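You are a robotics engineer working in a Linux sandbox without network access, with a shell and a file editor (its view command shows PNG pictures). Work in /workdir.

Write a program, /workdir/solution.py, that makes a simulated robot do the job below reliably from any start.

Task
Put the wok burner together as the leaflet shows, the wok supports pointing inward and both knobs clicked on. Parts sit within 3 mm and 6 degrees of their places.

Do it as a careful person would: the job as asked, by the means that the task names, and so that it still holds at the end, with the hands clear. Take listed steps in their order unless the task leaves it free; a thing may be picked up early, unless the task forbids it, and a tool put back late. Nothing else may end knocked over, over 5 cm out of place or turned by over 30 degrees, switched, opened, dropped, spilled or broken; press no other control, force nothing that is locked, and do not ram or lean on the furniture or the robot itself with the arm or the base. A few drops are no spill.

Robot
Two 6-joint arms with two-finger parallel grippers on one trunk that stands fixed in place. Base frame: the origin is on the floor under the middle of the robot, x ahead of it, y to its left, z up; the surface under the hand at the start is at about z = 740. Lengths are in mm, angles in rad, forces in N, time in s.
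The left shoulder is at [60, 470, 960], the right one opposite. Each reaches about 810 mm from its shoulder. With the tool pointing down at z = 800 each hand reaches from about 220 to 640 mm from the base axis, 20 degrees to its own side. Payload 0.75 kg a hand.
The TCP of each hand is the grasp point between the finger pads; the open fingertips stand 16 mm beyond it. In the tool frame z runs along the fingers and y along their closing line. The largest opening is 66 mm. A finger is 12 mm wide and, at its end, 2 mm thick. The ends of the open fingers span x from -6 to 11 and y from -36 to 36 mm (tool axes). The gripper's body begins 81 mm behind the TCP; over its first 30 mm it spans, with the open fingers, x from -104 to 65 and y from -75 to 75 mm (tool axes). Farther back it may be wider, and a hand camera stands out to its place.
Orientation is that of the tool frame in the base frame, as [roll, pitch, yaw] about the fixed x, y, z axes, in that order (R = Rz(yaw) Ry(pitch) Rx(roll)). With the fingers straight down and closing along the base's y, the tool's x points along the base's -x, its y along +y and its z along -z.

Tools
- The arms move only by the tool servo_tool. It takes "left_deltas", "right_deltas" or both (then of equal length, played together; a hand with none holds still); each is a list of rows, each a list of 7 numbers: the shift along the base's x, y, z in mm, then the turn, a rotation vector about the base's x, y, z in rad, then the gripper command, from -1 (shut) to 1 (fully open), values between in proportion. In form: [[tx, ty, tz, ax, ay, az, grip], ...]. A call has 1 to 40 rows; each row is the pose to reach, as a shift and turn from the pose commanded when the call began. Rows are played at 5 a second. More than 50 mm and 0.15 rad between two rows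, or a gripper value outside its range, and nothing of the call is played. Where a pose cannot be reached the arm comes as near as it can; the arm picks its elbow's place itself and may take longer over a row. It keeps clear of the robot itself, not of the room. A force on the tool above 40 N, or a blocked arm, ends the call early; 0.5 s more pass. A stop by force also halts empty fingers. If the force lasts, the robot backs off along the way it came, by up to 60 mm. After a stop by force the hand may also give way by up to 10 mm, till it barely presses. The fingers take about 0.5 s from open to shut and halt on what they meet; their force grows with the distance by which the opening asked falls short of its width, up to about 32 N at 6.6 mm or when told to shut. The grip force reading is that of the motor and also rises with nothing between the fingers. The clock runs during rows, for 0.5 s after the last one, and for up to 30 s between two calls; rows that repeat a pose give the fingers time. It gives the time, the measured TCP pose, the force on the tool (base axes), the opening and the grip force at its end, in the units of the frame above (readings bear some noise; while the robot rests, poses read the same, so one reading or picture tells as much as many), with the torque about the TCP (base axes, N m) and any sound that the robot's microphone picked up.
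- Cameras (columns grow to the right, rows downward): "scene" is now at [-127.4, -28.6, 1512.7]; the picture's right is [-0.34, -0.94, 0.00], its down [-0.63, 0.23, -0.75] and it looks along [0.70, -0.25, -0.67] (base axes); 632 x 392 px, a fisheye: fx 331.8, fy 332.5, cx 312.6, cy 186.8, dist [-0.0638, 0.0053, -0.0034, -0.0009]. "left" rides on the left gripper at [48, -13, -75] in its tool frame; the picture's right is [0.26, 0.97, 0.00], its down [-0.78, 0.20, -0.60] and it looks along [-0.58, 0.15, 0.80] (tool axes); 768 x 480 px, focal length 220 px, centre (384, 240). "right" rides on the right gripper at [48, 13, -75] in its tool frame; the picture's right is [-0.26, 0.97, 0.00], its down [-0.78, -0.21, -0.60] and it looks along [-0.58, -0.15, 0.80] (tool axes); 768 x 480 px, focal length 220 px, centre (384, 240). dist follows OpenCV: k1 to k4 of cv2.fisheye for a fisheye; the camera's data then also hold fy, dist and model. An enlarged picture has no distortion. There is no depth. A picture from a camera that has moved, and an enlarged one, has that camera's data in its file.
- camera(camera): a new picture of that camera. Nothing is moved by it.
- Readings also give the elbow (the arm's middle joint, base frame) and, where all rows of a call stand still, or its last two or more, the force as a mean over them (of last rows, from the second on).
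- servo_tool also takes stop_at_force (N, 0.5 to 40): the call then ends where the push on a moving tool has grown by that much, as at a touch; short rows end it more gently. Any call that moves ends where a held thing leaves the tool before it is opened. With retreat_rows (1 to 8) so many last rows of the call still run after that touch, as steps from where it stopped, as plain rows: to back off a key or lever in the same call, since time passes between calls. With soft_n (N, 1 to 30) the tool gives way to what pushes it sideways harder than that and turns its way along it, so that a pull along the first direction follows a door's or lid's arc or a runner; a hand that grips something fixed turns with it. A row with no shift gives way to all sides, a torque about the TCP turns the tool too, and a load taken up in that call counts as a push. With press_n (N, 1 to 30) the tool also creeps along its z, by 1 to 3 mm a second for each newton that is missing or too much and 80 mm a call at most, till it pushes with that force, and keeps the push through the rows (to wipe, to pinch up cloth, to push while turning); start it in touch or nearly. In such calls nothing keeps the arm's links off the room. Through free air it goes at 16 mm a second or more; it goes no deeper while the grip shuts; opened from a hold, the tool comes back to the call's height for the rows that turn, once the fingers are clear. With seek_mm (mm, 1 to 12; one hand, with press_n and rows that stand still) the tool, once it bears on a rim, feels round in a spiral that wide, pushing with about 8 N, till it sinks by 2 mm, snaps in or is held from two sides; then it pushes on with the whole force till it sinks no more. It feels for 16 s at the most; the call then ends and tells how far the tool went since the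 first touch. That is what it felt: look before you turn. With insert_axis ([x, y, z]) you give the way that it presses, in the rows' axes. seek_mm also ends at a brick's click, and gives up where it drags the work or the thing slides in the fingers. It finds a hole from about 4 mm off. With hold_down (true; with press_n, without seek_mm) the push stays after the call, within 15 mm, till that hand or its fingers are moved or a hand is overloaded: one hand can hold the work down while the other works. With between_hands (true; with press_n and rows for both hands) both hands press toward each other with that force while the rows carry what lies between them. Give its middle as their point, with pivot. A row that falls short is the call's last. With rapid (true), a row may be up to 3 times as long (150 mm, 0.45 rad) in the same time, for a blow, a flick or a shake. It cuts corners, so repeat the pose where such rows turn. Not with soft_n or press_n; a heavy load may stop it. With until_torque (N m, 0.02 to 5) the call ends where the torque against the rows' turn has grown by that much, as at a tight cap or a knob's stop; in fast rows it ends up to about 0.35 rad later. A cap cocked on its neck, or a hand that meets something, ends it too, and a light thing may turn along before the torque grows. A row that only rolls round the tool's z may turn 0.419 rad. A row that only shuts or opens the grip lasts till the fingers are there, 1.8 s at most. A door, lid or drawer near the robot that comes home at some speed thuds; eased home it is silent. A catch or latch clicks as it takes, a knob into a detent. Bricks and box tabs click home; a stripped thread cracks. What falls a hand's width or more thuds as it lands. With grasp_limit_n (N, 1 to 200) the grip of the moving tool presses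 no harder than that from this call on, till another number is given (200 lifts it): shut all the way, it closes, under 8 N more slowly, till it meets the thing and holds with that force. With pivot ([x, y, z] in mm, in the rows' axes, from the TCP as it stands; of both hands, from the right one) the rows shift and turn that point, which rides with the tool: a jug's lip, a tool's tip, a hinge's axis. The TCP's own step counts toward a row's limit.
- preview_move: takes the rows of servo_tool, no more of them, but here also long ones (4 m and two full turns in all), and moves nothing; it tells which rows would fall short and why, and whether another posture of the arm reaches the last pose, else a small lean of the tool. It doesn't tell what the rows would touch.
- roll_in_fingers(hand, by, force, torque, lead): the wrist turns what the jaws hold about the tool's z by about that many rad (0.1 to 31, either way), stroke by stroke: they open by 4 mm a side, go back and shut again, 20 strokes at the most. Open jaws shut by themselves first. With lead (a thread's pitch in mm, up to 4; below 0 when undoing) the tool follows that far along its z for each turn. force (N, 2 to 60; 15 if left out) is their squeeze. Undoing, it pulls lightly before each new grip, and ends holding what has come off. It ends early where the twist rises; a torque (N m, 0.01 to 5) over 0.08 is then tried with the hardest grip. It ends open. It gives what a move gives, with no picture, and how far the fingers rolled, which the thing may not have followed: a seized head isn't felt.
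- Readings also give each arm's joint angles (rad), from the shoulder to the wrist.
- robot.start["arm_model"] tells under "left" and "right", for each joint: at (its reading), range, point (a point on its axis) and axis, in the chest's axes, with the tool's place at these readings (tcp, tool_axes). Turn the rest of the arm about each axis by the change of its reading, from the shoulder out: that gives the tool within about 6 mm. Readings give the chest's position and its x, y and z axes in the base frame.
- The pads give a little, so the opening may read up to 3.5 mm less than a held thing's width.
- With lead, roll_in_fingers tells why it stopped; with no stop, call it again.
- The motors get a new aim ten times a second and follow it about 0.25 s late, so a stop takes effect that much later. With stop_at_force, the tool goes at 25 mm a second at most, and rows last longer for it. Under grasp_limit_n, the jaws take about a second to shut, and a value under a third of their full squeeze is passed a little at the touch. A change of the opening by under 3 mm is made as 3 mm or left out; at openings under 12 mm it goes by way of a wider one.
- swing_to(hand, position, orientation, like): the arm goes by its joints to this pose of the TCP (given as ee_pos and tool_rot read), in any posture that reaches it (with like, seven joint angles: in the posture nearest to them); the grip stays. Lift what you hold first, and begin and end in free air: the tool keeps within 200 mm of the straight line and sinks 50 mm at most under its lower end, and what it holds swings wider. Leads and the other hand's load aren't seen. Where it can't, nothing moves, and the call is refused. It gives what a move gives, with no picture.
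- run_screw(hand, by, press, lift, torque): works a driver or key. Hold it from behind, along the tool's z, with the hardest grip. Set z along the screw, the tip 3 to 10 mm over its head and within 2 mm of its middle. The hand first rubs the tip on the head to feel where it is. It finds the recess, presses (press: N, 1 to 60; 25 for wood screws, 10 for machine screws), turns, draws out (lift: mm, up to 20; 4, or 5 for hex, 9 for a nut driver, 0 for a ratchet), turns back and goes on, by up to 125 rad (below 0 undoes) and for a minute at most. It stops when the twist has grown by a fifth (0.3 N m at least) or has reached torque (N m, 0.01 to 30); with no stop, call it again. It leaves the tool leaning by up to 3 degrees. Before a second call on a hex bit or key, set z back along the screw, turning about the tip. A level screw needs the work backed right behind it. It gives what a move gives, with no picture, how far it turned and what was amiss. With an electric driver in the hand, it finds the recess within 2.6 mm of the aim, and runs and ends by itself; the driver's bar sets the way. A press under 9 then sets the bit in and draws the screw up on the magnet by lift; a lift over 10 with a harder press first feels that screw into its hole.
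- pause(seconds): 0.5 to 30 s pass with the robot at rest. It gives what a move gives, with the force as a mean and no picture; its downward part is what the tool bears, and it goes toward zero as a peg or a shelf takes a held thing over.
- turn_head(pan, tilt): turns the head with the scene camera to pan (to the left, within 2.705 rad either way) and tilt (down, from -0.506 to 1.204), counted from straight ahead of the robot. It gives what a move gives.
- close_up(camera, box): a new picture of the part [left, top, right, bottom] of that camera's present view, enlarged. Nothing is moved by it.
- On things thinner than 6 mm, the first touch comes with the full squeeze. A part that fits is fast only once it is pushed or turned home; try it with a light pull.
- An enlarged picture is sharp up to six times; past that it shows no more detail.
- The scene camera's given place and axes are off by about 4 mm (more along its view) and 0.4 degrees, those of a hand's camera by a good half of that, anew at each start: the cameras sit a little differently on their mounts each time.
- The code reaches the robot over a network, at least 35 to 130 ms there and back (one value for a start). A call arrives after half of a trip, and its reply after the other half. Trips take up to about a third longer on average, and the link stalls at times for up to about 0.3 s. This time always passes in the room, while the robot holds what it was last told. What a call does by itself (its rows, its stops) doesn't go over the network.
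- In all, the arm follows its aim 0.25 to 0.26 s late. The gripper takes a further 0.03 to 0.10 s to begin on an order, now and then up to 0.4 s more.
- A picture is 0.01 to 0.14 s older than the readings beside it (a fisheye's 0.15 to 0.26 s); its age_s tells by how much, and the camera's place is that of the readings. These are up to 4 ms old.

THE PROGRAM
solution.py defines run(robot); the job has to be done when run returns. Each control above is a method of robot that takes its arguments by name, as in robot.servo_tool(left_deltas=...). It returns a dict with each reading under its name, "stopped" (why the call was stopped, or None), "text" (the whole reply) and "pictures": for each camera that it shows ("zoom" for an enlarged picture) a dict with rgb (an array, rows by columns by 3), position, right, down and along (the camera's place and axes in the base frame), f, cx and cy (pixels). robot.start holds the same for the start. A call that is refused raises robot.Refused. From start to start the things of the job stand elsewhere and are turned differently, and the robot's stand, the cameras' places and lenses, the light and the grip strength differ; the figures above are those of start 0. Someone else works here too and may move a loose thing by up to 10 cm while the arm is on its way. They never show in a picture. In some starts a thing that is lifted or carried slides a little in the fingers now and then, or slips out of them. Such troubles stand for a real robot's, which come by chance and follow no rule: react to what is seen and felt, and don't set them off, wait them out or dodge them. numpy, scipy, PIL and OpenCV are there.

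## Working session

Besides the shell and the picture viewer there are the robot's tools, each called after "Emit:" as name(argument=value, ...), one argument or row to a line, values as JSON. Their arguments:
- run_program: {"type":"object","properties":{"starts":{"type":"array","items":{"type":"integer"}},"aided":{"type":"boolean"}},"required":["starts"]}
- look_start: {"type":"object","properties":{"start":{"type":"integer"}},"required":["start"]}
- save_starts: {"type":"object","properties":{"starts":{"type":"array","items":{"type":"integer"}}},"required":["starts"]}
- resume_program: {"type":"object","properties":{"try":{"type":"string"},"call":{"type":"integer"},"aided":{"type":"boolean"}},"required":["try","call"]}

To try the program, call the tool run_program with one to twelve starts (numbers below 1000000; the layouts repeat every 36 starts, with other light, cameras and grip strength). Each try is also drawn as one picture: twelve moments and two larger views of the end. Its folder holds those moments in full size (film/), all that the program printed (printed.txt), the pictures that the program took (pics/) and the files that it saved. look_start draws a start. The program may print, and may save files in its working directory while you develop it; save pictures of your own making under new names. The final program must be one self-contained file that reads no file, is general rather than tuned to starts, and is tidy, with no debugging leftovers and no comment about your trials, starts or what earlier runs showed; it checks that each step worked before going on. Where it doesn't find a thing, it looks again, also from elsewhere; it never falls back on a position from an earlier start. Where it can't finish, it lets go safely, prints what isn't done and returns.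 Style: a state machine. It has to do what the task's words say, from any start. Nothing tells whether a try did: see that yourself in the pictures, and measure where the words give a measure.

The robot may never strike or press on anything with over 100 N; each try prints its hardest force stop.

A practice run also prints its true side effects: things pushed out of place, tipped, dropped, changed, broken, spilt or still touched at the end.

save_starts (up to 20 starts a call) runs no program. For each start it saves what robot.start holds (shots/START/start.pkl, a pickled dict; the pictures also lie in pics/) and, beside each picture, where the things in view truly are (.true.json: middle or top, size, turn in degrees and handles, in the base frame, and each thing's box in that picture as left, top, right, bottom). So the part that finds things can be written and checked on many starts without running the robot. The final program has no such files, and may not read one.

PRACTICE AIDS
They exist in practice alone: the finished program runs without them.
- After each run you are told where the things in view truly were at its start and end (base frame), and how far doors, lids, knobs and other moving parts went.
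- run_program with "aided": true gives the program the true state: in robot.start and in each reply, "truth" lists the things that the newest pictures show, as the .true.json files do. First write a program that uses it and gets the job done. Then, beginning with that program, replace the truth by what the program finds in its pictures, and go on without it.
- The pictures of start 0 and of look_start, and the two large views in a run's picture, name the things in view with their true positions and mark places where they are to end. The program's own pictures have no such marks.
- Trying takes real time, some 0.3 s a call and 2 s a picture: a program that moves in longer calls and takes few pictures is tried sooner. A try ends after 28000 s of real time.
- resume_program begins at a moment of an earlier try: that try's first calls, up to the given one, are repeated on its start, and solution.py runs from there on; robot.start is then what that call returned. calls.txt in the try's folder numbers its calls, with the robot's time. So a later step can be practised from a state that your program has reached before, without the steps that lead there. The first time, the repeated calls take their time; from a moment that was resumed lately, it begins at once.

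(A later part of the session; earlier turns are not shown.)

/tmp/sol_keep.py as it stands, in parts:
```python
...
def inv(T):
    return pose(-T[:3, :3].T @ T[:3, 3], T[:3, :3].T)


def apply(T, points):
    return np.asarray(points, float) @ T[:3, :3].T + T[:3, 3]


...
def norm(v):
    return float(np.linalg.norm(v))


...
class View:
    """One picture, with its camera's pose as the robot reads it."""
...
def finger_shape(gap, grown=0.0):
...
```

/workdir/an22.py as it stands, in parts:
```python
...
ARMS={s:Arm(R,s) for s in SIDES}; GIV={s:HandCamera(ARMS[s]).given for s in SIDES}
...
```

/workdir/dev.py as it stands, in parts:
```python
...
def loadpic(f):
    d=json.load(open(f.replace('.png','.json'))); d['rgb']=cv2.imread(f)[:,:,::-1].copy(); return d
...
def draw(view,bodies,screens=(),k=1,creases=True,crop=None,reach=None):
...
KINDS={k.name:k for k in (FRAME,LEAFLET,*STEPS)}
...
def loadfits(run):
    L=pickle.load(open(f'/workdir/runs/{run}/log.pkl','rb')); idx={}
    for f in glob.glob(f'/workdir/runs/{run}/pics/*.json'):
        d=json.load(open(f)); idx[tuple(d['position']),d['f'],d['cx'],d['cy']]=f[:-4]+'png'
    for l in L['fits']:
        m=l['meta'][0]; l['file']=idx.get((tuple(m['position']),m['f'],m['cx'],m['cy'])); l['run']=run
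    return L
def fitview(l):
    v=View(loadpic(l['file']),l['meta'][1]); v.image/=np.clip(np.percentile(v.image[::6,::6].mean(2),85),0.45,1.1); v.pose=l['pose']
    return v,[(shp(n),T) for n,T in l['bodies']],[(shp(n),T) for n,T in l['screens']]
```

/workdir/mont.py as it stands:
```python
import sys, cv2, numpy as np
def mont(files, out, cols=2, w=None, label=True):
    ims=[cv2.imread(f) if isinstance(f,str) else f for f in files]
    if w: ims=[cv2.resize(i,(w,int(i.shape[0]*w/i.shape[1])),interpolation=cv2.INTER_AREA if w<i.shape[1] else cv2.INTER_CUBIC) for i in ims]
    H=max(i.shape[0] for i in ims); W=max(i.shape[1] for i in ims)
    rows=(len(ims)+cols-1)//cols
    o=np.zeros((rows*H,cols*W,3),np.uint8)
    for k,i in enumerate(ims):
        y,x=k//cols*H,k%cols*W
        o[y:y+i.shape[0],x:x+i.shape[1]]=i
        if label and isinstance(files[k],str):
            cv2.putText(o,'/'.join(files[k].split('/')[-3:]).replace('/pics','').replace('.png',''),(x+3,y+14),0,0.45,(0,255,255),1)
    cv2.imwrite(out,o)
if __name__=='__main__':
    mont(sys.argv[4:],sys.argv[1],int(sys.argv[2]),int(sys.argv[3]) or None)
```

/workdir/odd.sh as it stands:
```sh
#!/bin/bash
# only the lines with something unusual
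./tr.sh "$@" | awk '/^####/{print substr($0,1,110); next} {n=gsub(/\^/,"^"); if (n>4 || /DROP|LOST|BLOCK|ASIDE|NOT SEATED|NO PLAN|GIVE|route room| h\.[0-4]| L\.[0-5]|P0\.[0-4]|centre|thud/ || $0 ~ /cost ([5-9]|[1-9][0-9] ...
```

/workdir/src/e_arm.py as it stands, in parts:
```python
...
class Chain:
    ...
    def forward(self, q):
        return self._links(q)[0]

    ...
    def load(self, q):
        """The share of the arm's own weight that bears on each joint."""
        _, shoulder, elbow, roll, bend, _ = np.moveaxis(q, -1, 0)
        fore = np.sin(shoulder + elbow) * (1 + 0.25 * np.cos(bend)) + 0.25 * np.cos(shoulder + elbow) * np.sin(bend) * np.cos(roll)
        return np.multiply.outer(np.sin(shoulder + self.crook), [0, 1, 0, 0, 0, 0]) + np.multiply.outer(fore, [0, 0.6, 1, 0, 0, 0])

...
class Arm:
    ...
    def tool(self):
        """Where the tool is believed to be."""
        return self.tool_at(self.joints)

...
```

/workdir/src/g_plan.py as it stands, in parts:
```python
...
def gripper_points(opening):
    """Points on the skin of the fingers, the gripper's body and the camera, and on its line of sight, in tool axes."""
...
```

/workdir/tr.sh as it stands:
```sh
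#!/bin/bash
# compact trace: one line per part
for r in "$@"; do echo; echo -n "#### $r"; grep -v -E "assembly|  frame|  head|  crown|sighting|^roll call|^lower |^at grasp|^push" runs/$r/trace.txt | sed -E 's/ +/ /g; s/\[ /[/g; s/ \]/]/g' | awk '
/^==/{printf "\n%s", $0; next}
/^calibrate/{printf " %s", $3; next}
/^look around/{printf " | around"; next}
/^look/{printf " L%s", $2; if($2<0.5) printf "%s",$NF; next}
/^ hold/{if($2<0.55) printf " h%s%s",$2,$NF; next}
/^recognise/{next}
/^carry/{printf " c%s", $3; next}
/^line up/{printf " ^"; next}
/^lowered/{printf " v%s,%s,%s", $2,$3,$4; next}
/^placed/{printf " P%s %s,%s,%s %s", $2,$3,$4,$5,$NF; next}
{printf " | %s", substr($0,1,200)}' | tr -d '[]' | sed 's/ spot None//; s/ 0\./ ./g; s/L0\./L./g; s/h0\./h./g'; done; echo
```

```bash
cd /workdir && W=1800 ./odd.sh 030_start50; ./odd.sh 030_start36 030_start42 030_start51 030_start52 030_start53 030_start54 030_start55
```

```text
#### 030_start50 | frame .90 408.7 -34.3 .21 | leaflet .39 212.8 -106. 3.38 #1 .79 .91 .85 .73
== wind ring left 505.4 243.5 seat 0 lean 10.00 cost .03 L.85 L.85 c0.02 ^ ^ ^ v0.7,2.7,-1. ^ ^ ^ ^ ^ v-0.4,0.8,-0.5 P0.91 -0.4,-0.6,0.2 #105
== red knob left 350.3 333.7 seat 0 lean 5.00 cost .89 L.87 L.81 c0.77 ^ ^ v-1.4,0.1,13.7 ^ ^ v-0.4,-0.4,16.1 ^ ^ v0.5,-0.7,17.2 ^ v-1.8,-0.3,15.8 ^ v3.,0.4,19.1 ^ | PUT ASIDE 1.59 340.1 125.5 742.1 .1 . 1. | set down -0.3 -0.2 6.8
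== red knob left 340.1 125.5 seat 0 lean 5.00 cost .25 L.89 L.90 c0.52 ^ ^ ^ ^ ^ ^ v-1.7,2.2,18.8 ^ ^ ^ ^ ^ ^ v-2.4,3.2,13.9 ^ ^ ^ ^ ^ ^ v-2.1,2.5,11.8 ^ ^ ^ ^ ^ ^ | BLOCKED line_up not lined up c0.73 ^ ^ ^ ^ ^ ^ | BLOCKED line_up not lined up c2.07 ^ ^ ^ ^ ^ ^ v-1.9,4.5,10.1 ^ ^ ^ ^ ^ ^ | BLOCKED line_up not lined up | PUT ASIDE 1.41 300. 125.3 741.6 . -0.1 1. | set down -0. -2.5 6.7
== black knob left 324.9 403.8 seat 0 lean 10.00 cost 2.28 L.71 L.62 h.54#222 cinf | PUT ASIDE .50 379.2 325.7 740.2 . . 1. | set down .9 -0.5 -0.5
== black knob left 379.2 325.7 seat 0 lean 10.00 cost 2.29 L.68 L.66 | !! stops so far: 1, the hardest at 40 N stopped in row 1 (left hand): the force on the tool passed its limit at 40 N | BLOCKED grip stopped in row 1 (left hand): the force on the tool passed its limit at 40 N | !! stops so far: 1, the hardest at 40 N | !! stops so far: 1, the hardest at 40 N | !! stops so far: 1, the hardest at 40 N | !! stops so far: 1, the hardest at 40 N | !! stops so far: 1, the hardest at 40 N #226 #227 #228 | !! stops so far: 1, the hardest at 40 N | around+ | !! stops so far: 1, the hardest at 40 N | !! stops so far: 1, the hardest at 40 N | !! stops so far: 1, the hardest at 40 N | around+ | !! stops so far: 1, the hardest at 40 N | !! stops so far: 1, the hardest at 40 N | !! stops so far: 1, the hardest at 40 N | around+ | !! stops so far: 1, the hardest at 40 N | !! stops so far: 1, the hardest at 40 N | !! stops so far: 1, the hardest at 40 N | around+ | NO PLAN black knob | !! stops so far: 1, the hardest at 40 N | !! stops so far: 1, the hardest at 40 N #233 #234 #235 | NO PLAN black knob #236 #237 #238 | NO PLAN black knob #239 #240 #241
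#### 030_start36 | frame .91 455.4 -99. -0.05 | leaflet .70 273.5 19.2 -5.83 #1 .87 .91 .91 .87
== drip pan right 582.2 -335.2 seat 0 lean 23.16 cost .12 L.69 L.68 | !! stopped in row 4 (right hand): the held thing left the tool | BLOCKED grip stopped in row 4 (right hand): the held thing left the tool | DROP OUT gap .00 | LOST
== small cap right 304.1 -444.7 seat 4 lean 5.00 cost 1.00 L.78 L.78 c0.50 h.46#88 ^ h.47#89 ^ v-0.3,-0.5,1.1 P0.69 -0.2,-0.4,0.2 #91
== wok support left 681.3 244.3 seat None spot 335.6 61.1 lean 30.00 cost 5.37 L.99 L.99 | set down .9 .9 -0.7
#### 030_start42 | frame .91 457.2 -94.5 .11 | leaflet .43 229.8 -70.7 1.73 #1 .71 .82 .89 .88
== small cap right 307.5 -428.2 seat 3 lean 5.00 cost .53 L.79 L.76 c0.01 h.47#71 ^ h.51#72 ^ v0.2,0.1,0.2 P0.68 .3,0.2,0.1 #74
#### 030_start51 | frame .90 449.2 -144. .21 | leaflet .42 249. 56. 9.66 #1 .89 .87 .88 .86
== small cap right 279.5 -190.3 seat 2 lean .00 cost .66 L.77 L.77 h.47#52 c0.01 ^ ^ v0.4,-0.2,-0.4 | true up 1.56 .78 P0.75 -0.6,-0.2,-0.1 #58
== small cap right 397.8 -477.9 seat 0 lean .00 cost .37 L.00#59 | LOST
== small cap right 360. -416.6 seat 0 lean 5.00 cost .45 L.72 L.73 c0.19 h.44#67 ^ h.40#68 ^ v-0.5,-0.2,0.3 P0.68 -0.2,-0.,0.2 #70
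== small cap right 312.4 -296.7 seat 5 lean 5.00 cost .30 L.72 L.72 c0.01 h.43#75 ^ h.46#76 ^ v0.3,-0.5,0.2 | true up -1.92 -1.21 P0.68 -0.6,0.1,0.3 #79
== small cap right 318.3 -463. seat 4 lean 5.00 cost .96 L.76 L.71 c0.50 h.36#84 ^ h.36#85 ^ v1.5,-0.7,-0.2 P0.69 .1,-0.5,0.1 #87
== wok support left 678.7 220.4 seat None spot 328.7 -4.4 lean 35.00 cost 5.56 L.99 L1.00 | set down .4 1.5 -0.6
#### 030_start52 | frame .89 502.5 -93.4 .06 | leaflet .66 262.4 27. 2.88 #1 .87 .89 .87 .81
== small cap right 672.7 -311.7 seat 1 lean 20.00 cost .67 L.90 L.85 c0.88 ^ ^ ^ ^ ^ ^ v0.2,-0.2,-0.1 P0.75 -0.3,-0.4,-0.2 #56
== wok support left 742.6 300.2 seat None spot 362.4 26.5 lean 40.00 cost 7.86 L.96 L.98 | set down .2 -1.6 -0.3
== red knob left 407.1 351.5 seat 0 lean 20.00 cost 1.56 L.86 L.89 c0.04 ^ ^ ^ v-2.6,-3.9,14. ^ ^ ^ ^ v-0.2,1.,1.1 P0.83 .1,0.2,0.6 #152 | !! heard: snap
== black knob left 578.6 326.4 seat 0 lean 30.00 cost 2.28 L.84 L.79 c0.38 ^ ^ v0.3,-3.,14.4 ^ ^ v1.3,-2.,14. ^ ^ v-0.4,1.6,6.3 P0.56 -0.4,1.5,0.6 #166 | !! heard: snap | twists 413.2 -183.2 86.8 -135.4 592.7 -3.6 85.9 44.4 592.2 -183.4 89.6 -45.1 412.5 -4.1 87.5 135.4 #167
#### 030_start53 | frame .92 402.1 -147.5 -0.35 | leaflet .67 209.8 94.3 -1.82 #1 .85 .89 .87 .84 | around+ | a
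== wind ring left 472.5 104.8 seat None spot 335.3 52.9 lean 10.00 cost 2.00 L.51 L.54 | set down 1. -2.3 .6
== wind ring right 335.3 52.9 seat 0 lean 10.00 cost .00 L.52 L.53 c0.00 ^ ^ v-0.6,0.6,0.8 P0.95 -0.3,0.7,0.9 #95
== wok support right 212. -486.2 seat 2 lean 20.00 cost 5.39 L.95 L.94 c0.08 ^ ^ v-0.6,0.7,18. ^ v-0.6,0.8,9.5 P0.81 -0.3,0.8,0.8 #133
== black knob right 283.4 53.2 seat 0 lean 5.00 cost .18 L.84 L.71 c0.16 ^ ^ h.54#154 v-0.7,-0.4,1.7 P0.49 .,0.4,-0.1 #155 | !! heard: snap | twists 493.3 -57.8 88. 44.1 312.5 -237.2 93.7 -134.5 312.7 -57.5 92.6 139.7 491.8 -238.2 91.8 -45.6 #156 P0.79 -0.2,0.1,0.2 #157 | NOT SEATED L.71 L.77 | centre -0.4 .7 -0.1 -0.11 P0.80 -0.6,0.3,-0. #161 | twists 493.3 -57.8 88.1 44.1 312.5 -237.2 93.4 -134.5 312.8 -57.7 94.6 1
#### 030_start54 | frame .92 407.5 -142.8 .38 | leaflet .81 253.3 -68.3 -0.96 #1 .82 .87 .90 .88
== small cap right 340.4 -493.5 seat 3 lean 5.00 cost .58 L.75 L.76 c0.53 h.49#50 ^ h.52#51 ^ v0.3,-0.2,0.3 P0.70 .3,-0.3,0.1 #53
== small cap right 282.2 -541.5 seat 4 lean 10.00 cost 1.11 L.77 L.73 c0.50 h.46#66 ^ h.52#67 ^ v0.1,0.6,0.4 P0.74 .4,0.3,0.2 #69
== wind ring right 338.2 56.8 seat 0 lean 10.00 cost .01 L.68 L.77 c0.00 ^ ^ v-0.9,1.8,3.1 | centre -0.6 1.7 1.4 -0.00 | centre -0.6 1.8 .4 .00 | centre -0.7 1.8 .4 .00 | centre -0.5 1.7 .4 -0.00 P0.88 -0.4,1.8,0.5 #101
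== wok support left 455.5 341. seat None spot 346.4 36.8 lean 5.00 cost 4.13 L.94 L.98 | !! stopped in row 8 (left hand): the held thing left the tool | BLOCKED set_down stopped in row 8 (left hand): the held thing left the tool | DROP OUT gap .00 | LOST #129
== wok support left 473.1 261. seat None spot 286.4 36.5 lean 5.00 cost 6.14 L.96 L.95 | set down .5 -1.5 -0.9
== black knob right 306.2 56.6 seat 0 lean 5.00 cost .16 L.80 L.72 c0.16 ^ ^ v-1.2,0.3,1.6 P0.50 -0.5,0.6,0.9 #163 | !! heard: snap | twists 318.7 -233.6 94.9 -134.9 496.7 -52.1 90.6 45.2 316.9 -52.7 94.4 140.4 498.5 -232.3 92.6 -44.7 #164 P0.83 -0.,0.1,-0.3 #165 | NOT SEATED L.79 L.73 | centre -0.5 -0.2 -0.4 -0.58 P0.81 -0.,0.4,-0.3 #169 | twists 318.7 -233.6 95. -134.9 496.7 -52.1 90.2 45.2 316.7 -53.7 95.5 135.3 4
#### 030_start55 | frame .91 407.8 -43.1 -0.24 | leaflet .68 244.8 32.6 -4.77 #1 .81 .91 .94 .88
== wind ring left 494.3 193.8 seat 0 lean 15.00 cost .06 L.77 L.86 c0.01 ^ ^ v-0.8,-1.7,0.7 | centre -0.3 -1.7 .3 -0.00 | centre .1 -1.6 .5 -0.00 | centre .5 -1.4 .6 -0.00 | centre .3 -1.1 .7 .00 P0.93 -0.3,-0.8,0.5 #95
== wok support left 588.6 331.6 seat 1 lean 5.00 cost 1.33 L1.00 L1.00 c0.06 ^ ^ ^ v-0.2,0.2,18. ^ v-0.3,0.2,18. ^ v-0.2,0.2,18. ^ v-0.2,0.2,18.1 ^ h.53#136 v-1.1,0.7,18.9 ^ v-0.4,0.4,19.4 | PUT ASIDE .77 360.6 157.1 740. . -0. 1. | set down -2.2 3.6 3.1
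== black knob left 283.8 328.1 seat 0 lean 10.00 cost 1.13 L.71 L.60 c0.64 ^ ^ ^ h.54#167 v2.4,2.8,14.7 h.54#168 ^ ^ ^ v-0.2,-0.2,5.1 P0.53 -0.2,-0.5,0.9 #172 | !! heard: snap | twists 497.7 -133.5 89.8 -45.6 317.9 -133.3 87.7 -135.7 318.5 47.2 94.2 135.1 498.5 46.6 90.6 45.2 #173
```

```bash
cd /workdir && d=runs/030_start50; grep -n -v -E "sighting|  frame|  head|roll call" $d/trace.txt | sed -E 's/ +/ /g' | awk '/== red knob/{c++} c==1' | cut -c1-150 | head -90
```

```text
527:== red knob left [350.3 333.7] seat 0 spot None lean 5.00 cost 0.89
528:recognise 0.87 0.87 [0. 0. 1.] 0.00
529:look 0.87 [-0.7 2.2 0. ] [ 0.6 -2.5 44.7] [ 17.7 5.1 -12. -57.5 63. 39.4] [ 8.8 17.4 5.9] #138
530:look 0.81 [-0. 0. 0.] [ 0.1 0.6 24.2] [ 17.5 5.6 -12.3 -58. 64. 39.3] [ 9. 17.3 5.7] #139
531:at grasp [-0.5 -1.2 -1.9]
532: hold 0.78 gap 30.80 [2.3 2.2 0.5] [ 1.1 -9.2 0.2] #140
533:carry cost 0.77
534: assembly 0.72 [ 17.9 -3.8 -13.3 -62. 68.2 52.3] [10.5 14.1 5.7] #141
535: assembly 0.67 [ 18.4 -3.7 -13.2 -64. 69.2 54.7] [10.8 13.9 5.6]
536: hold 0.77 gap 30.80 [ 0. 0. -0.1] [ 0.1 0. -0. ] #142
537:line up [ 0.5 -4.4 38.3] tilt 0.68 turn 0.00
538: assembly 0.57 [ 17.7 -3.4 -13.3 -62.2 67.8 55.4] [10.6 14.2 5.5]
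539: hold 0.78 gap 30.80 [-0. 0. 0.1] [-0. 0.2 -0. ] #143
540:line up [ 0.3 0.1 18.3] tilt 0.21 turn 0.00
541:lower 11 [ 0.1 -1.1 16.4]
542: assembly 0.61 [ 17.4 -3.3 -12.9 -61.5 68. 54.1] [10.4 14.5 5.8]
543: hold 0.81 gap 30.80 [-0. -0. -0.] [-0. 0.1 0. ] #144
544:lowered [-1.4 0.1 13.7] tilt 0.34
545: assembly 0.73 [ 16.8 -3.2 -12.6 -62.1 66.7 55.3] [10.6 14. 5.7]
546: hold 0.76 gap 30.80 [0. 0.1 0.1] [ 0.2 -0.1 0. ] #145
547:line up [ 1.8 2.4 19. ] tilt 1.12 turn 0.00
548: assembly 0.67 [ 16.7 -3.4 -12.7 -61.3 66.6 56.4] [10.5 14.4 5.7]
549: hold 0.77 gap 30.80 [ 0. -0. -0.1] [-0.1 -0.1 -0. ] #146
550:line up [ 0.7 0.9 18.5] tilt 0.24 turn 0.00
551:lower 11 [ 0.1 -0.8 16.2]
552: assembly 0.59 [ 16.7 -3.4 -12.8 -60.3 66.2 56.5] [10.4 14.9 5.9]
553: hold 0.80 gap 30.80 [-0.2 0.3 0.6] [0.3 0.5 0. ] #147
554:lowered [-0.4 -0.4 16.1] tilt 0.39
555: assembly 0.61 [ 16.2 -3.5 -12.8 -60.7 65. 57.6] [10.3 14.8 5.8]
556: hold 0.80 gap 30.80 [-0. 0.1 0.4] [ 0.3 0.2 -0. ] #148
557:line up [ 0.3 -0.8 22.3] tilt 0.66 turn 0.00
558: assembly 0.67 [ 16.1 -3.6 -12.6 -61.1 65.4 57.2] [10.1 14.9 6.1]
559: hold 0.80 gap 30.80 [-0.1 -0. 0. ] [-0.2 0.2 0. ] #149
560:line up [-0.2 0.2 20.1] tilt 0.30 turn 0.00
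561:lower 11 [ 0.1 -1. 17.3]
562: assembly 0.60 [ 15.9 -3.7 -12.6 -60.5 65. 58.2] [10.1 15.2 6.1]
563: hold 0.77 gap 30.80 [-0.1 0.5 1. ] [ 0.8 -0.1 0. ] #150
564:lowered [ 0.5 -0.7 17.2] tilt 1.02
565: assembly 0.69 [ 15.7 -3.7 -12.6 -61.3 64.7 58.6] [10.1 14.9 6.1]
566: hold 0.77 gap 30.80 [-0. 0. 0.2] [ 0.1 -0.2 0. ] #151
567:line up [ 0.6 0.8 20.3] tilt 1.76 turn 0.00
568:lower 11 [-1.6 -1. 15.6]
569: assembly 0.63 [ 15.5 -4.1 -12.1 -61.5 65.3 58.1] [10.2 15.2 6.9]
570: hold 0.78 gap 30.80 [-0.1 0. 0.1] [-0. 0.1 0. ] #152
571:lowered [-1.8 -0.3 15.8] tilt 0.07
572: assembly 0.67 [ 14.9 -3.9 -11.9 -62.3 65.3 58.6] [ 9.9 14.9 6.7]
573: hold 0.78 gap 30.80 [ 0. -0. -0.] [-0.1 0. -0. ] #153
574:line up [-1.1 -0.1 18.8] tilt 0.41 turn 0.00
575:lower 11 [ 1.6 0.1 19.2]
576: assembly 0.64 [ 15.9 -3.9 -12.2 -60.9 64.1 58.7] [10.4 15.3 6.7]
577: hold 0.77 gap 30.80 [ 0. 0. -0.] [ 0. -0.2 0. ] #154
578:lowered [ 3. 0.4 19.1] tilt 0.81
579: assembly 0.68 [ 15.8 -3.6 -12. -62.1 63.9 58.1] [10.4 15.1 6.4]
580: hold 0.78 gap 30.80 [ 0. 0. -0.] [ 0.1 -0. -0. ] #155
581:line up [ 3.9 1.4 20.3] tilt 1.30 turn 0.00
582:PUT ASIDE 1.59 [340.1 125.5 742.1] [0.1 0. 1. ]
583: hold 0.77 gap 30.80 [-0. 0. 0.] [0. 0.1 0. ] #156
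584:set down [-0.3 -0.2 6.8]
```

```bash
cd /workdir && d=runs/030_start50; cat > an25.py <<'E'
from dev import *
from an22 import ARMS
np.set_printoptions(precision=1, suppress=True, linewidth=200)
run=sys.argv[1]; ns=eval(sys.argv[2])
L=loadfits(run)
F=[l for l in L['fits'] if l['bodies'][0][0]=='frame'][-1]['bodies'][0][1]
seen=set()
for l in L['fits']:
    if l['n'] in ns and l['tag']=='hold' and l['n'] not in seen:
        seen.add(l['n']); tool=l['tool']; raw=View(loadpic(l['file']),(1,1,1)).pose
        print(l['n'],'tool',(inv(F)@tool)[:3,3],'x',tool[:3,0]*100,'y',tool[:3,1]*100,'z',tool[:3,2]*100,'cam',(inv(F)@l['pose'])[:3,3],'raw cam',raw[:3,3])
        for n,T in l['screens'][1:]:
            if n in('wok support','wind ring'):
                P=apply(inv(tool)@T,KINDS[n].shape.edges[:,:3]); G=gripper_points(31)[4:]; d=np.linalg.norm(P[:,None]-G,axis=2); i,j=np.unravel_index(d.argmin(),d.shape)
                if d.min()<40: print('    ',n,(inv(F)@T)[:3,3],'dist %.1f'%d.min(),'point in tool',P[i],'gripper pt',G[j])
E
python3 an25.py 030_start50 "(143,144,147,150,154)"; python3 mont.py v/a.png 2 640 $d/v/141* $d/v/144* $d/v/154* $d/v/150*; ls $d/film; grep -n "" $d/calls.txt | sed -n '1,3p'
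```

```text
143 tool [-119.8   29.7   71.9] x [-78.4  58.7  20.1] y [58.1 80.8 -9.2] z [-21.7   4.5 -97.5] cam [-149.    46.6  155.6] raw cam [249.9 -11.6 876.9]
     wind ring [-0.7 -0.1 25.2] dist 14.2 point in tool [-23.8  32.8 -21.5] gripper pt [ -9.9  31.9 -24. ]
     wok support [-89.7  90.3  71.2] dist 13.1 point in tool [ 19.8  48.6 -33.1] gripper pt [ 20.2  35.5 -34. ]
144 tool [-121.5   29.9   67.3] x [-79.1  57.8  20.1] y [57.3 81.5 -8.9] z [-21.5   4.5 -97.6] cam [-151.    46.2  151. ] raw cam [248.3 -12.2 872.2]
     wok support [-89.2 -89.9  71. ] dist 38.9 point in tool [-102.4  -20.1  -51.2] gripper pt [-104.  -20.  -90.]
     wind ring [-0.7 -0.1 25.2] dist 14.6 point in tool [-24.3  35.9 -26.5] gripper pt [-11.8  35.5 -34. ]
     wok support [-89.7  90.3  71.2] dist 12.4 point in tool [ 11.4  50.3 -39.5] gripper pt [  8.8  39.5 -45. ]
147 tool [-120.4   29.1   69.2] x [-79.3  57.6  20. ] y [57.  81.7 -9.3] z [-21.7   4.  -97.5] cam [-149.8   45.7  152.9] raw cam [249.6 -13.1 874.1]
     wind ring [-0.7 -0.1 25.2] dist 14.0 point in tool [-23.8  32.9 -24.3] gripper pt [ -9.9  31.9 -24. ]
     wok support [-89.7  90.3  71.2] dist 13.5 point in tool [ 12.2  50.3 -37.7] gripper pt [  8.8  39.5 -45. ]
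150 tool [-119.7   28.4   68.9] x [-79.6  57.8  18.1] y [57.2 81.6 -9.1] z [-20.    3.2 -97.9] cam [-150.5   45.7  151.9] raw cam [249.5 -13.2 873.1]
     wind ring [-0.7 -0.1 25.2] dist 13.4 point in tool [-23.2  33.2 -23.9] gripper pt [ -9.9  31.9 -24. ]
     wok support [-89.7  90.3  71.2] dist 13.7 point in tool [ 12.6  50.5 -37.9] gripper pt [  8.8  39.5 -45. ]
154 tool [-116.8   29.8   70.7] x [-81.   56.   17.4] y [ 54.8  82.9 -11.4] z [-20.8   0.3 -97.8] cam [-147.5   48.2  153.5] raw cam [252.4 -10.7 874.2]
     wind ring [-0.7 -0.1 25.2] dist 12.8 point in tool [-22.6  32.5 -22.5] gripper pt [ -9.9  31.9 -24. ]
     wok support [-89.7  90.3  71.2] dist 11.0 point in tool [ 19.8  46.4 -35.6] gripper pt [ 20.2  35.5 -34. ]
00_0s.png
01_45s.png
02_91s.png
03_169s.png
04_260s.png
05_377s.png
06_480s.png
07_553s.png
08_643s.png
09_833s.png
10_998s.png
11_1117s.png
1:1 1.9 s swing_to
2:2 4.0 s swing_to
3:3 5.3 s turn_head
```

View /workdir/v/a.png

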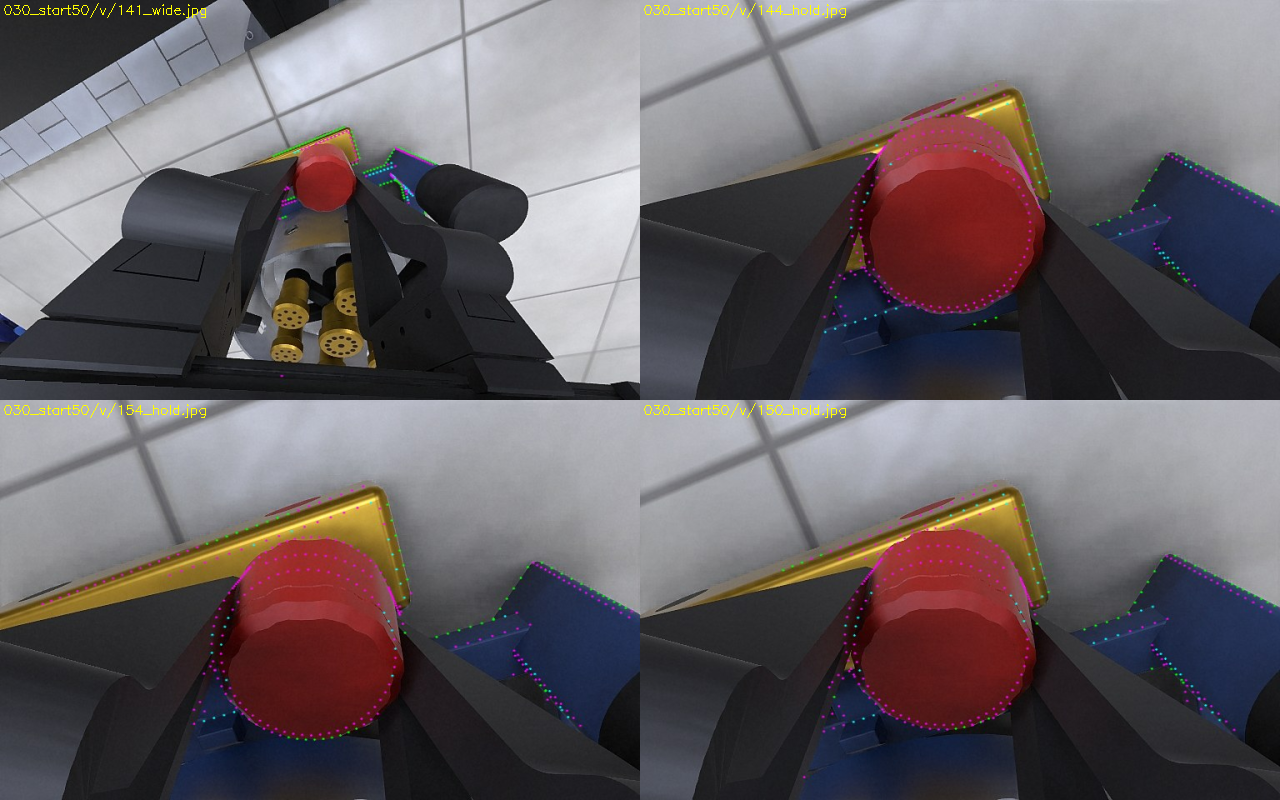

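View /workdir/runs/030_start50/film.png

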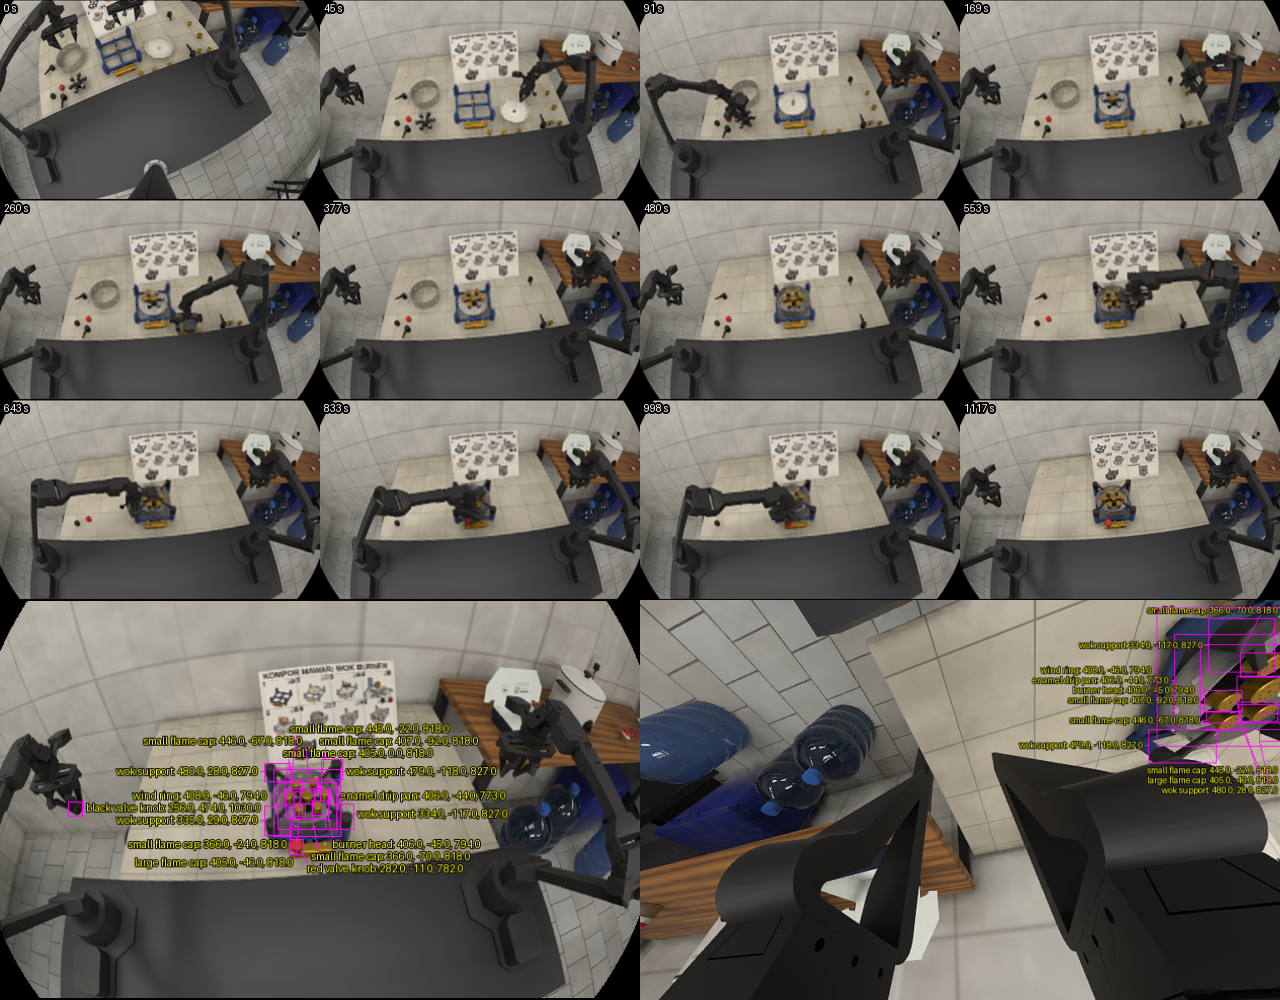

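```bash
cd /workdir && cat > an26.py <<'E'
from dev import *
from an22 import ARMS
np.set_printoptions(precision=1, suppress=True, linewidth=200)
L=pickle.load(open(f'runs/{sys.argv[1]}/log.pkl','rb'))['moves']
w=float(sys.argv[2]); k=[i for i,m in enumerate(L) if m['burden'][0]==w][0]
for i,m in list(enumerate(L))[k+int(sys.argv[3]):k+int(sys.argv[4])]:
    a=ARMS[m['side']]; a.burden=m['burden']; a.trim=m['trim']; f=lambda q:a.chain.forward(q)[:3,3]
    print(i,m['by'][0][:6],m['by'][1][:7],m['by'][2][:7],'q',m['end']*10,'end',f(m['end']).round(),'short',(m['aim']-m['end'])*1e3,'mm',f(m['aim'])-f(m['end']),'trim',(m['trim']*1e3).round())
E
python3 an26.py 030_start50 0.1 -5 36 | sed -E 's/ +/ /g'
```

```text
220 follow glide descend q [-5.1 3.6 21.6 0.6 6.5 -0.1] end [352. 314. 776.] short [-0.8 -1.6 -0.6 -0.8 2.6 -1.9] mm [-0.1 -0.3 0.6] trim [0. 0. 0. 0. 0. 0.]
221 follow glide descend q [-5.2 4.2 21.6 0.6 5.8 -0.1] end [350. 312. 755.] short [ 4.2 0.7 -1.1 2.8 2.1 -5. ] mm [ 0.8 1.5 -0.1] trim [0. 0. 0. 0. 0. 0.]
222 nudge descend run q [-5.2 4.3 21.6 0.6 5.9 -0.2] end [351. 312. 755.] short [ 3.7 4. 3.8 0.2 -9.3 9. ] mm [-0.1 1.4 -2. ] trim [0. 0. 0. 0. 0. 0.]
223 nudge descend run q [-5.2 4.2 21.6 0.6 5.8 -0.2] end [351. 312. 755.] short [ 3. 5.7 -0.1 1.4 -2.1 9.4] mm [-0.1 1.3 -1.9] trim [ 1. 1. 1. 0. -3. 3.]
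224 nudge descend run q [-5.2 4.2 21.6 0.6 5.8 -0.2] end [351. 312. 755.] short [ 2.6 5.9 -0.4 3.3 -1.8 5.5] mm [-0. 1.4 -1.9] trim [ 2. 3. 1. 0. -3. 6.]
225 follow glide grip q [-5.1 3.7 21.6 0.6 6.3 -0.1] end [352. 316. 772.] short [ 3.2 1. -3.2 1.2 2.5 -3.1] mm [1.2 0.7 0.2] trim [0. 0. 0. 0. 0. 0.]
226 follow glide grip q [-5.1 3.3 21.6 0.6 6.7 -0. ] end [353. 316. 786.] short [-1.1 0.5 -0.7 0.2 5.4 -3.6] mm [-0.9 0.2 -0. ] trim [0. 0. 0. 0. 0. 0.]
227 follow travel carry q [-5.1 1.4 21. 0.6 9.3 -0. ] end [353. 318. 863.] short [ 1. 1.4 0.8 1.5 -7.6 -1.5] mm [ 1.2 -0.1 -0.7] trim [0. 0. 0. 0. 0. 0.]
228 follow travel carry q [-11.1 9.2 9.2 -1.2 13.9 -4.7] end [284. -30. 817.] short [ 3.4 5.4 -7.6 1.3 6.3 -4.4] mm [ 1.9 0.8 -0.8] trim [0. 0. 0. 0. 0. 0.]
229 nudge line_up run q [-11.1 9.4 9.5 -1.1 13.4 -4.7] end [284. -26. 797.] short [ 1.2 -1.2 4.6 -3.7 -1.5 2.2] mm [-0.4 0.7 -0.5] trim [0. 0. 0. 0. 0. 0.]
230 nudge aim_at enter q [-11.1 9.4 9.6 -1.1 13.4 -4.7] end [284. -26. 796.] short [ 1.1 8.9 2. -1.2 -5.5 4.7] mm [-0.1 1. -5.5] trim [ 0. -0. 1. -1. -0. 1.]
231 follow glide check_d q [-11. 9.4 9.5 -1. 13.5 -4.8] end [286. -23. 798.] short [-4.4 -7. 8.5 -8.2 -9. 0.6] mm [-3.3 -2.1 1.5] trim [ 0. -0. 1. -1. -0. 1.]
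232 nudge line_up run q [-11. 9.3 9.7 -1.2 13.4 -4.7] end [285. -24. 797.] short [-0.2 -0.1 0.5 -1.8 0.4 -1. ] mm [-0.5 -0. -0. ] trim [ 0. -0. 1. -1. -0. 1.]
233 nudge aim_at enter q [-11. 9.3 9.7 -1.2 13.2 -4.7] end [285. -25. 796.] short [-0.3 13.8 -8. 2.3 3.3 -2.4] mm [-0. 0.7 -5.4] trim [ 0. -0. 2. -2. -0. 0.]
234 follow glide check_d q [-11.1 9.3 9.6 -1.1 13.4 -4.8] end [285. -27. 800.] short [ 2.4 5.4 -3.4 -9.1 4.6 -0.3] mm [-0.7 0.4 -1.7] trim [ 0. -0. 2. -2. -0. 0.]
235 nudge line_up run q [-11. 9.2 9.8 -1.2 13.2 -4.7] end [285. -25. 798.] short [ 0.1 1.5 1.9 0. -2.8 1.1] mm [-0. 0.3 -1.4] trim [ 0. -0. 2. -2. -0. 0.]
236 nudge aim_at enter q [-11. 9.3 9.8 -1.2 13.1 -4.7] end [285. -26. 795.] short [-0.3 13.4 -3.7 2.8 -3.6 -5.4] mm [ 0.1 0.6 -6.4] trim [ 0. 0. 2. -2. -1. 1.]
237 follow glide check_d q [-11.1 9.3 9.7 -1. 13.2 -4.9] end [285. -26. 797.] short [ 2.4 -1. 0.6 -10.2 -3.6 -2.2] mm [-0.2 -1. 0.5] trim [ 0. 0. 2. -2. -1. 1.]
238 nudge aim_at enter q [-11. 9.3 9.9 -1.3 13. -4.8] end [284. -26. 792.] short [ 4.6 6.1 4. -0.1 -8.9 21.2] mm [ 2.1 1.5 -4.5] trim [ 0. 0. 2. -2. -1. 1.]
239 follow glide check_d q [-11.1 9.2 9.9 -1.2 13. -4.9] end [284. -26. 793.] short [ 2.3 -6.8 4.2 -8.9 0. 1.5] mm [-0.4 -0.2 2.8] trim [ 0. 0. 2. -2. -1. 1.]
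240 nudge aim_at enter q [-11. 9.2 10. -1.2 12.9 -4.9] end [288. -25. 796.] short [-4.6 15.1 -0.2 0.1 -7.6 7.6] mm [-2.6 -0.1 -8.3] trim [ 0. 0. 2. -2. -1. 1.]
241 follow glide check_d q [-11. 9.1 10. -1.1 12.8 -4.8] end [288. -25. 797.] short [ 3.6 0. 1.4 -13.6 -1.6 -12.9] mm [-0.5 -0.4 -0.1] trim [ 0. 0. 2. -2. -1. 1.]
242 follow travel set_dow q [-11. 8.4 9.5 -1.1 14.1 -4.9] end [289. -24. 854.] short [ 0.3 2.9 -10.2 -1.5 6.9 -4.4] mm [ 0.3 -1. 1.4] trim [ 0. 0. 2. -2. -1. 1.]
243 follow travel set_dow q [-8.7 6.4 16.4 -1.2 8.5 -9.8] end [342. 108. 772.] short [-0.7 -0.7 -3.4 -1.1 2.9 7. ] mm [ 0.2 -1. 1.1] trim [ 0. 0. 2. -2. -1. 1.]
244 follow glide set_dow q [-8.7 6.7 16.4 -1.3 8.1 -9.7] end [341. 107. 756.] short [ 2.1 1. -1.6 -2.4 -0.5 5.9] mm [ 0.9 -0. -0.1] trim [ 0. 0. 2. -2. -1. 1.]
245 nudge set_dow run q [-8.7 6.8 16.4 -1.4 8.1 -9.6] end [341. 106. 755.] short [ -1.2 21.9 -1.8 5.3 -18.1 2.7] mm [ 0.2 0.6 -9.7] trim [ 0. 0. 2. -2. -1. 1.]
246 follow glide let_go q [-8.7 5.8 16.3 -1.2 9.1 -9.9] end [342. 106. 799.] short [-2. -1.7 -0.7 3.8 -3.3 -4.2] mm [ 0.5 -1. 0.9] trim [0. 0. 0. 0. 0. 0.]
247 follow park take_st q [-0.4 -6.8 22.7 0.7 13.4 -0.9] end [ 261. 474. 1031.] short [ -8.5 -6. 1.9 2.6 -3.1 -10.2] mm [-0.1 -1.2 0.7] trim [0. 0. 0. 0. 0. 0.]
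248 follow travel approac q [-9.4 5.3 17.4 0.5 7.3 0.7] end [336. 104. 795.] short [ 0.6 -0.6 1.8 -0. -5.5 -0.9] mm [ 0.5 -0.3 -0. ] trim [0. 0. 0. 0. 0. 0.]
249 follow glide descend q [-9.3 5.8 17.3 0.4 6.8 0.8] end [342. 100. 778.] short [-0.1 -0.8 -0.5 3.6 3. 0.6] mm [0.2 0.5 0.4] trim [0. 0. 0. 0. 0. 0.]
250 follow glide descend q [-9.3 6.3 17.4 0.5 6.3 0.8] end [343. 102. 758.] short [ 0.3 4.4 -5.2 -6. 2.7 4.3] mm [-0. -0.9 -0.9] trim [0. 0. 0. 0. 0. 0.]
251 nudge descend run q [-9.3 6.3 17.4 0.4 6.3 1. ] end [343. 102. 758.] short [ -2.3 9. -4.9 1.9 -0.8 -12.8] mm [-0.5 -0.8 -3. ] trim [0. 0. 0. 0. 0. 0.]
252 nudge descend run q [-9.3 6.3 17.3 0.4 6.4 1. ] end [343. 102. 757.] short [ -2.2 7.5 -2.1 2.1 -4.1 -15. ] mm [-0.6 -0.6 -2.9] trim [-1. 3. -1. 1. -0. -4.]
253 nudge descend run q [-9.3 6.3 17.3 0.4 6.4 1. ] end [343. 102. 757.] short [ -2.3 7.2 -1.4 2.1 -4.4 -15. ] mm [-0.7 -0.5 -2.9] trim [-1. 5. -2. 1. -1. -7.]
254 follow glide grip q [-9.3 5.9 17.2 0.5 6.8 0.7] end [342. 98. 774.] short [-1. -2.9 1.9 1.6 -2.1 2.1] mm [-0.1 -0.3 0.9] trim [0. 0. 0. 0. 0. 0.]
255 follow glide grip q [-9.3 5.6 17.2 0.5 7.1 0.7] end [343. 99. 788.] short [-0.7 -1.6 0.4 -1.2 0.5 -1.4] mm [-0.4 -0.3 0.7] trim [0. 0. 0. 0. 0. 0.]
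256 follow travel carry q [-9.3 4.2 16.6 0.5 9.2 0.7] end [343. 101. 864.] short [ 1.4 1. -1.9 1.5 -5.2 0.3] mm [ 1.6 -0.7 0.2] trim [0. 0. 0. 0. 0. 0.]
257 follow travel carry q [-11.2 8.4 10.6 -0.8 12.4 -4.3] end [286. -28. 817.] short [ 2.2 2. -3.2 2.3 1.9 3.8] mm [ 1.6 0.4 -0.2] trim [0. 0. 0. 0. 0. 0.]
258 nudge line_up run q [-11.3 8.7 10.9 -0.6 11.9 -4.3] end [283. -27. 797.] short [ 0.9 1.2 4.8 3.8 -3.6 -1.4] mm [ 0.7 1.4 -2. ] trim [0. 0. 0. 0. 0. 0.]
259 nudge line_up run q [-11.3 8.6 11. -0.6 11.7 -4.3] end [282. -27. 795.] short [ 1. 2.5 5. 10.1 -11.1 -2.4] mm [ 2.3 0.9 -2.8] trim [ 0. 0. 1. 1. -1. -0.]
260 nudge line_up run q [-11.3 8.6 11.1 -0.5 11.7 -4.3] end [282. -27. 795.] short [ 5.1 2.3 5.7 2.5 -12.9 0.8] mm [ 3.2 1. -2.8] trim [ 1. 1. 3. 4. -4. -1.]
```

```bash
cd /workdir && cat > an27.py <<'E'
from dev import *
run=sys.argv[1]; ns=eval(sys.argv[2]); L=loadfits(run); ims=[]
for n in ns:
    l=[l for l in L['fits'] if l['n']==n and l['bodies'][0][0]!='frame'][-1]
    v,b,s=fitview(l); gap=l['screens'][0][0]+0
    ims.append(draw(v,b+[(finger_shape(gap),l['screens'][0][1])],[],reach=4))
cv2.imwrite('v/a.png',np.vstack([np.hstack(ims[k:k+2]) for k in range(0,len(ims),2)]))
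E
python3 an27.py 030_start50 "(139,140,141+1,156)"
```

```text
(no output)
```

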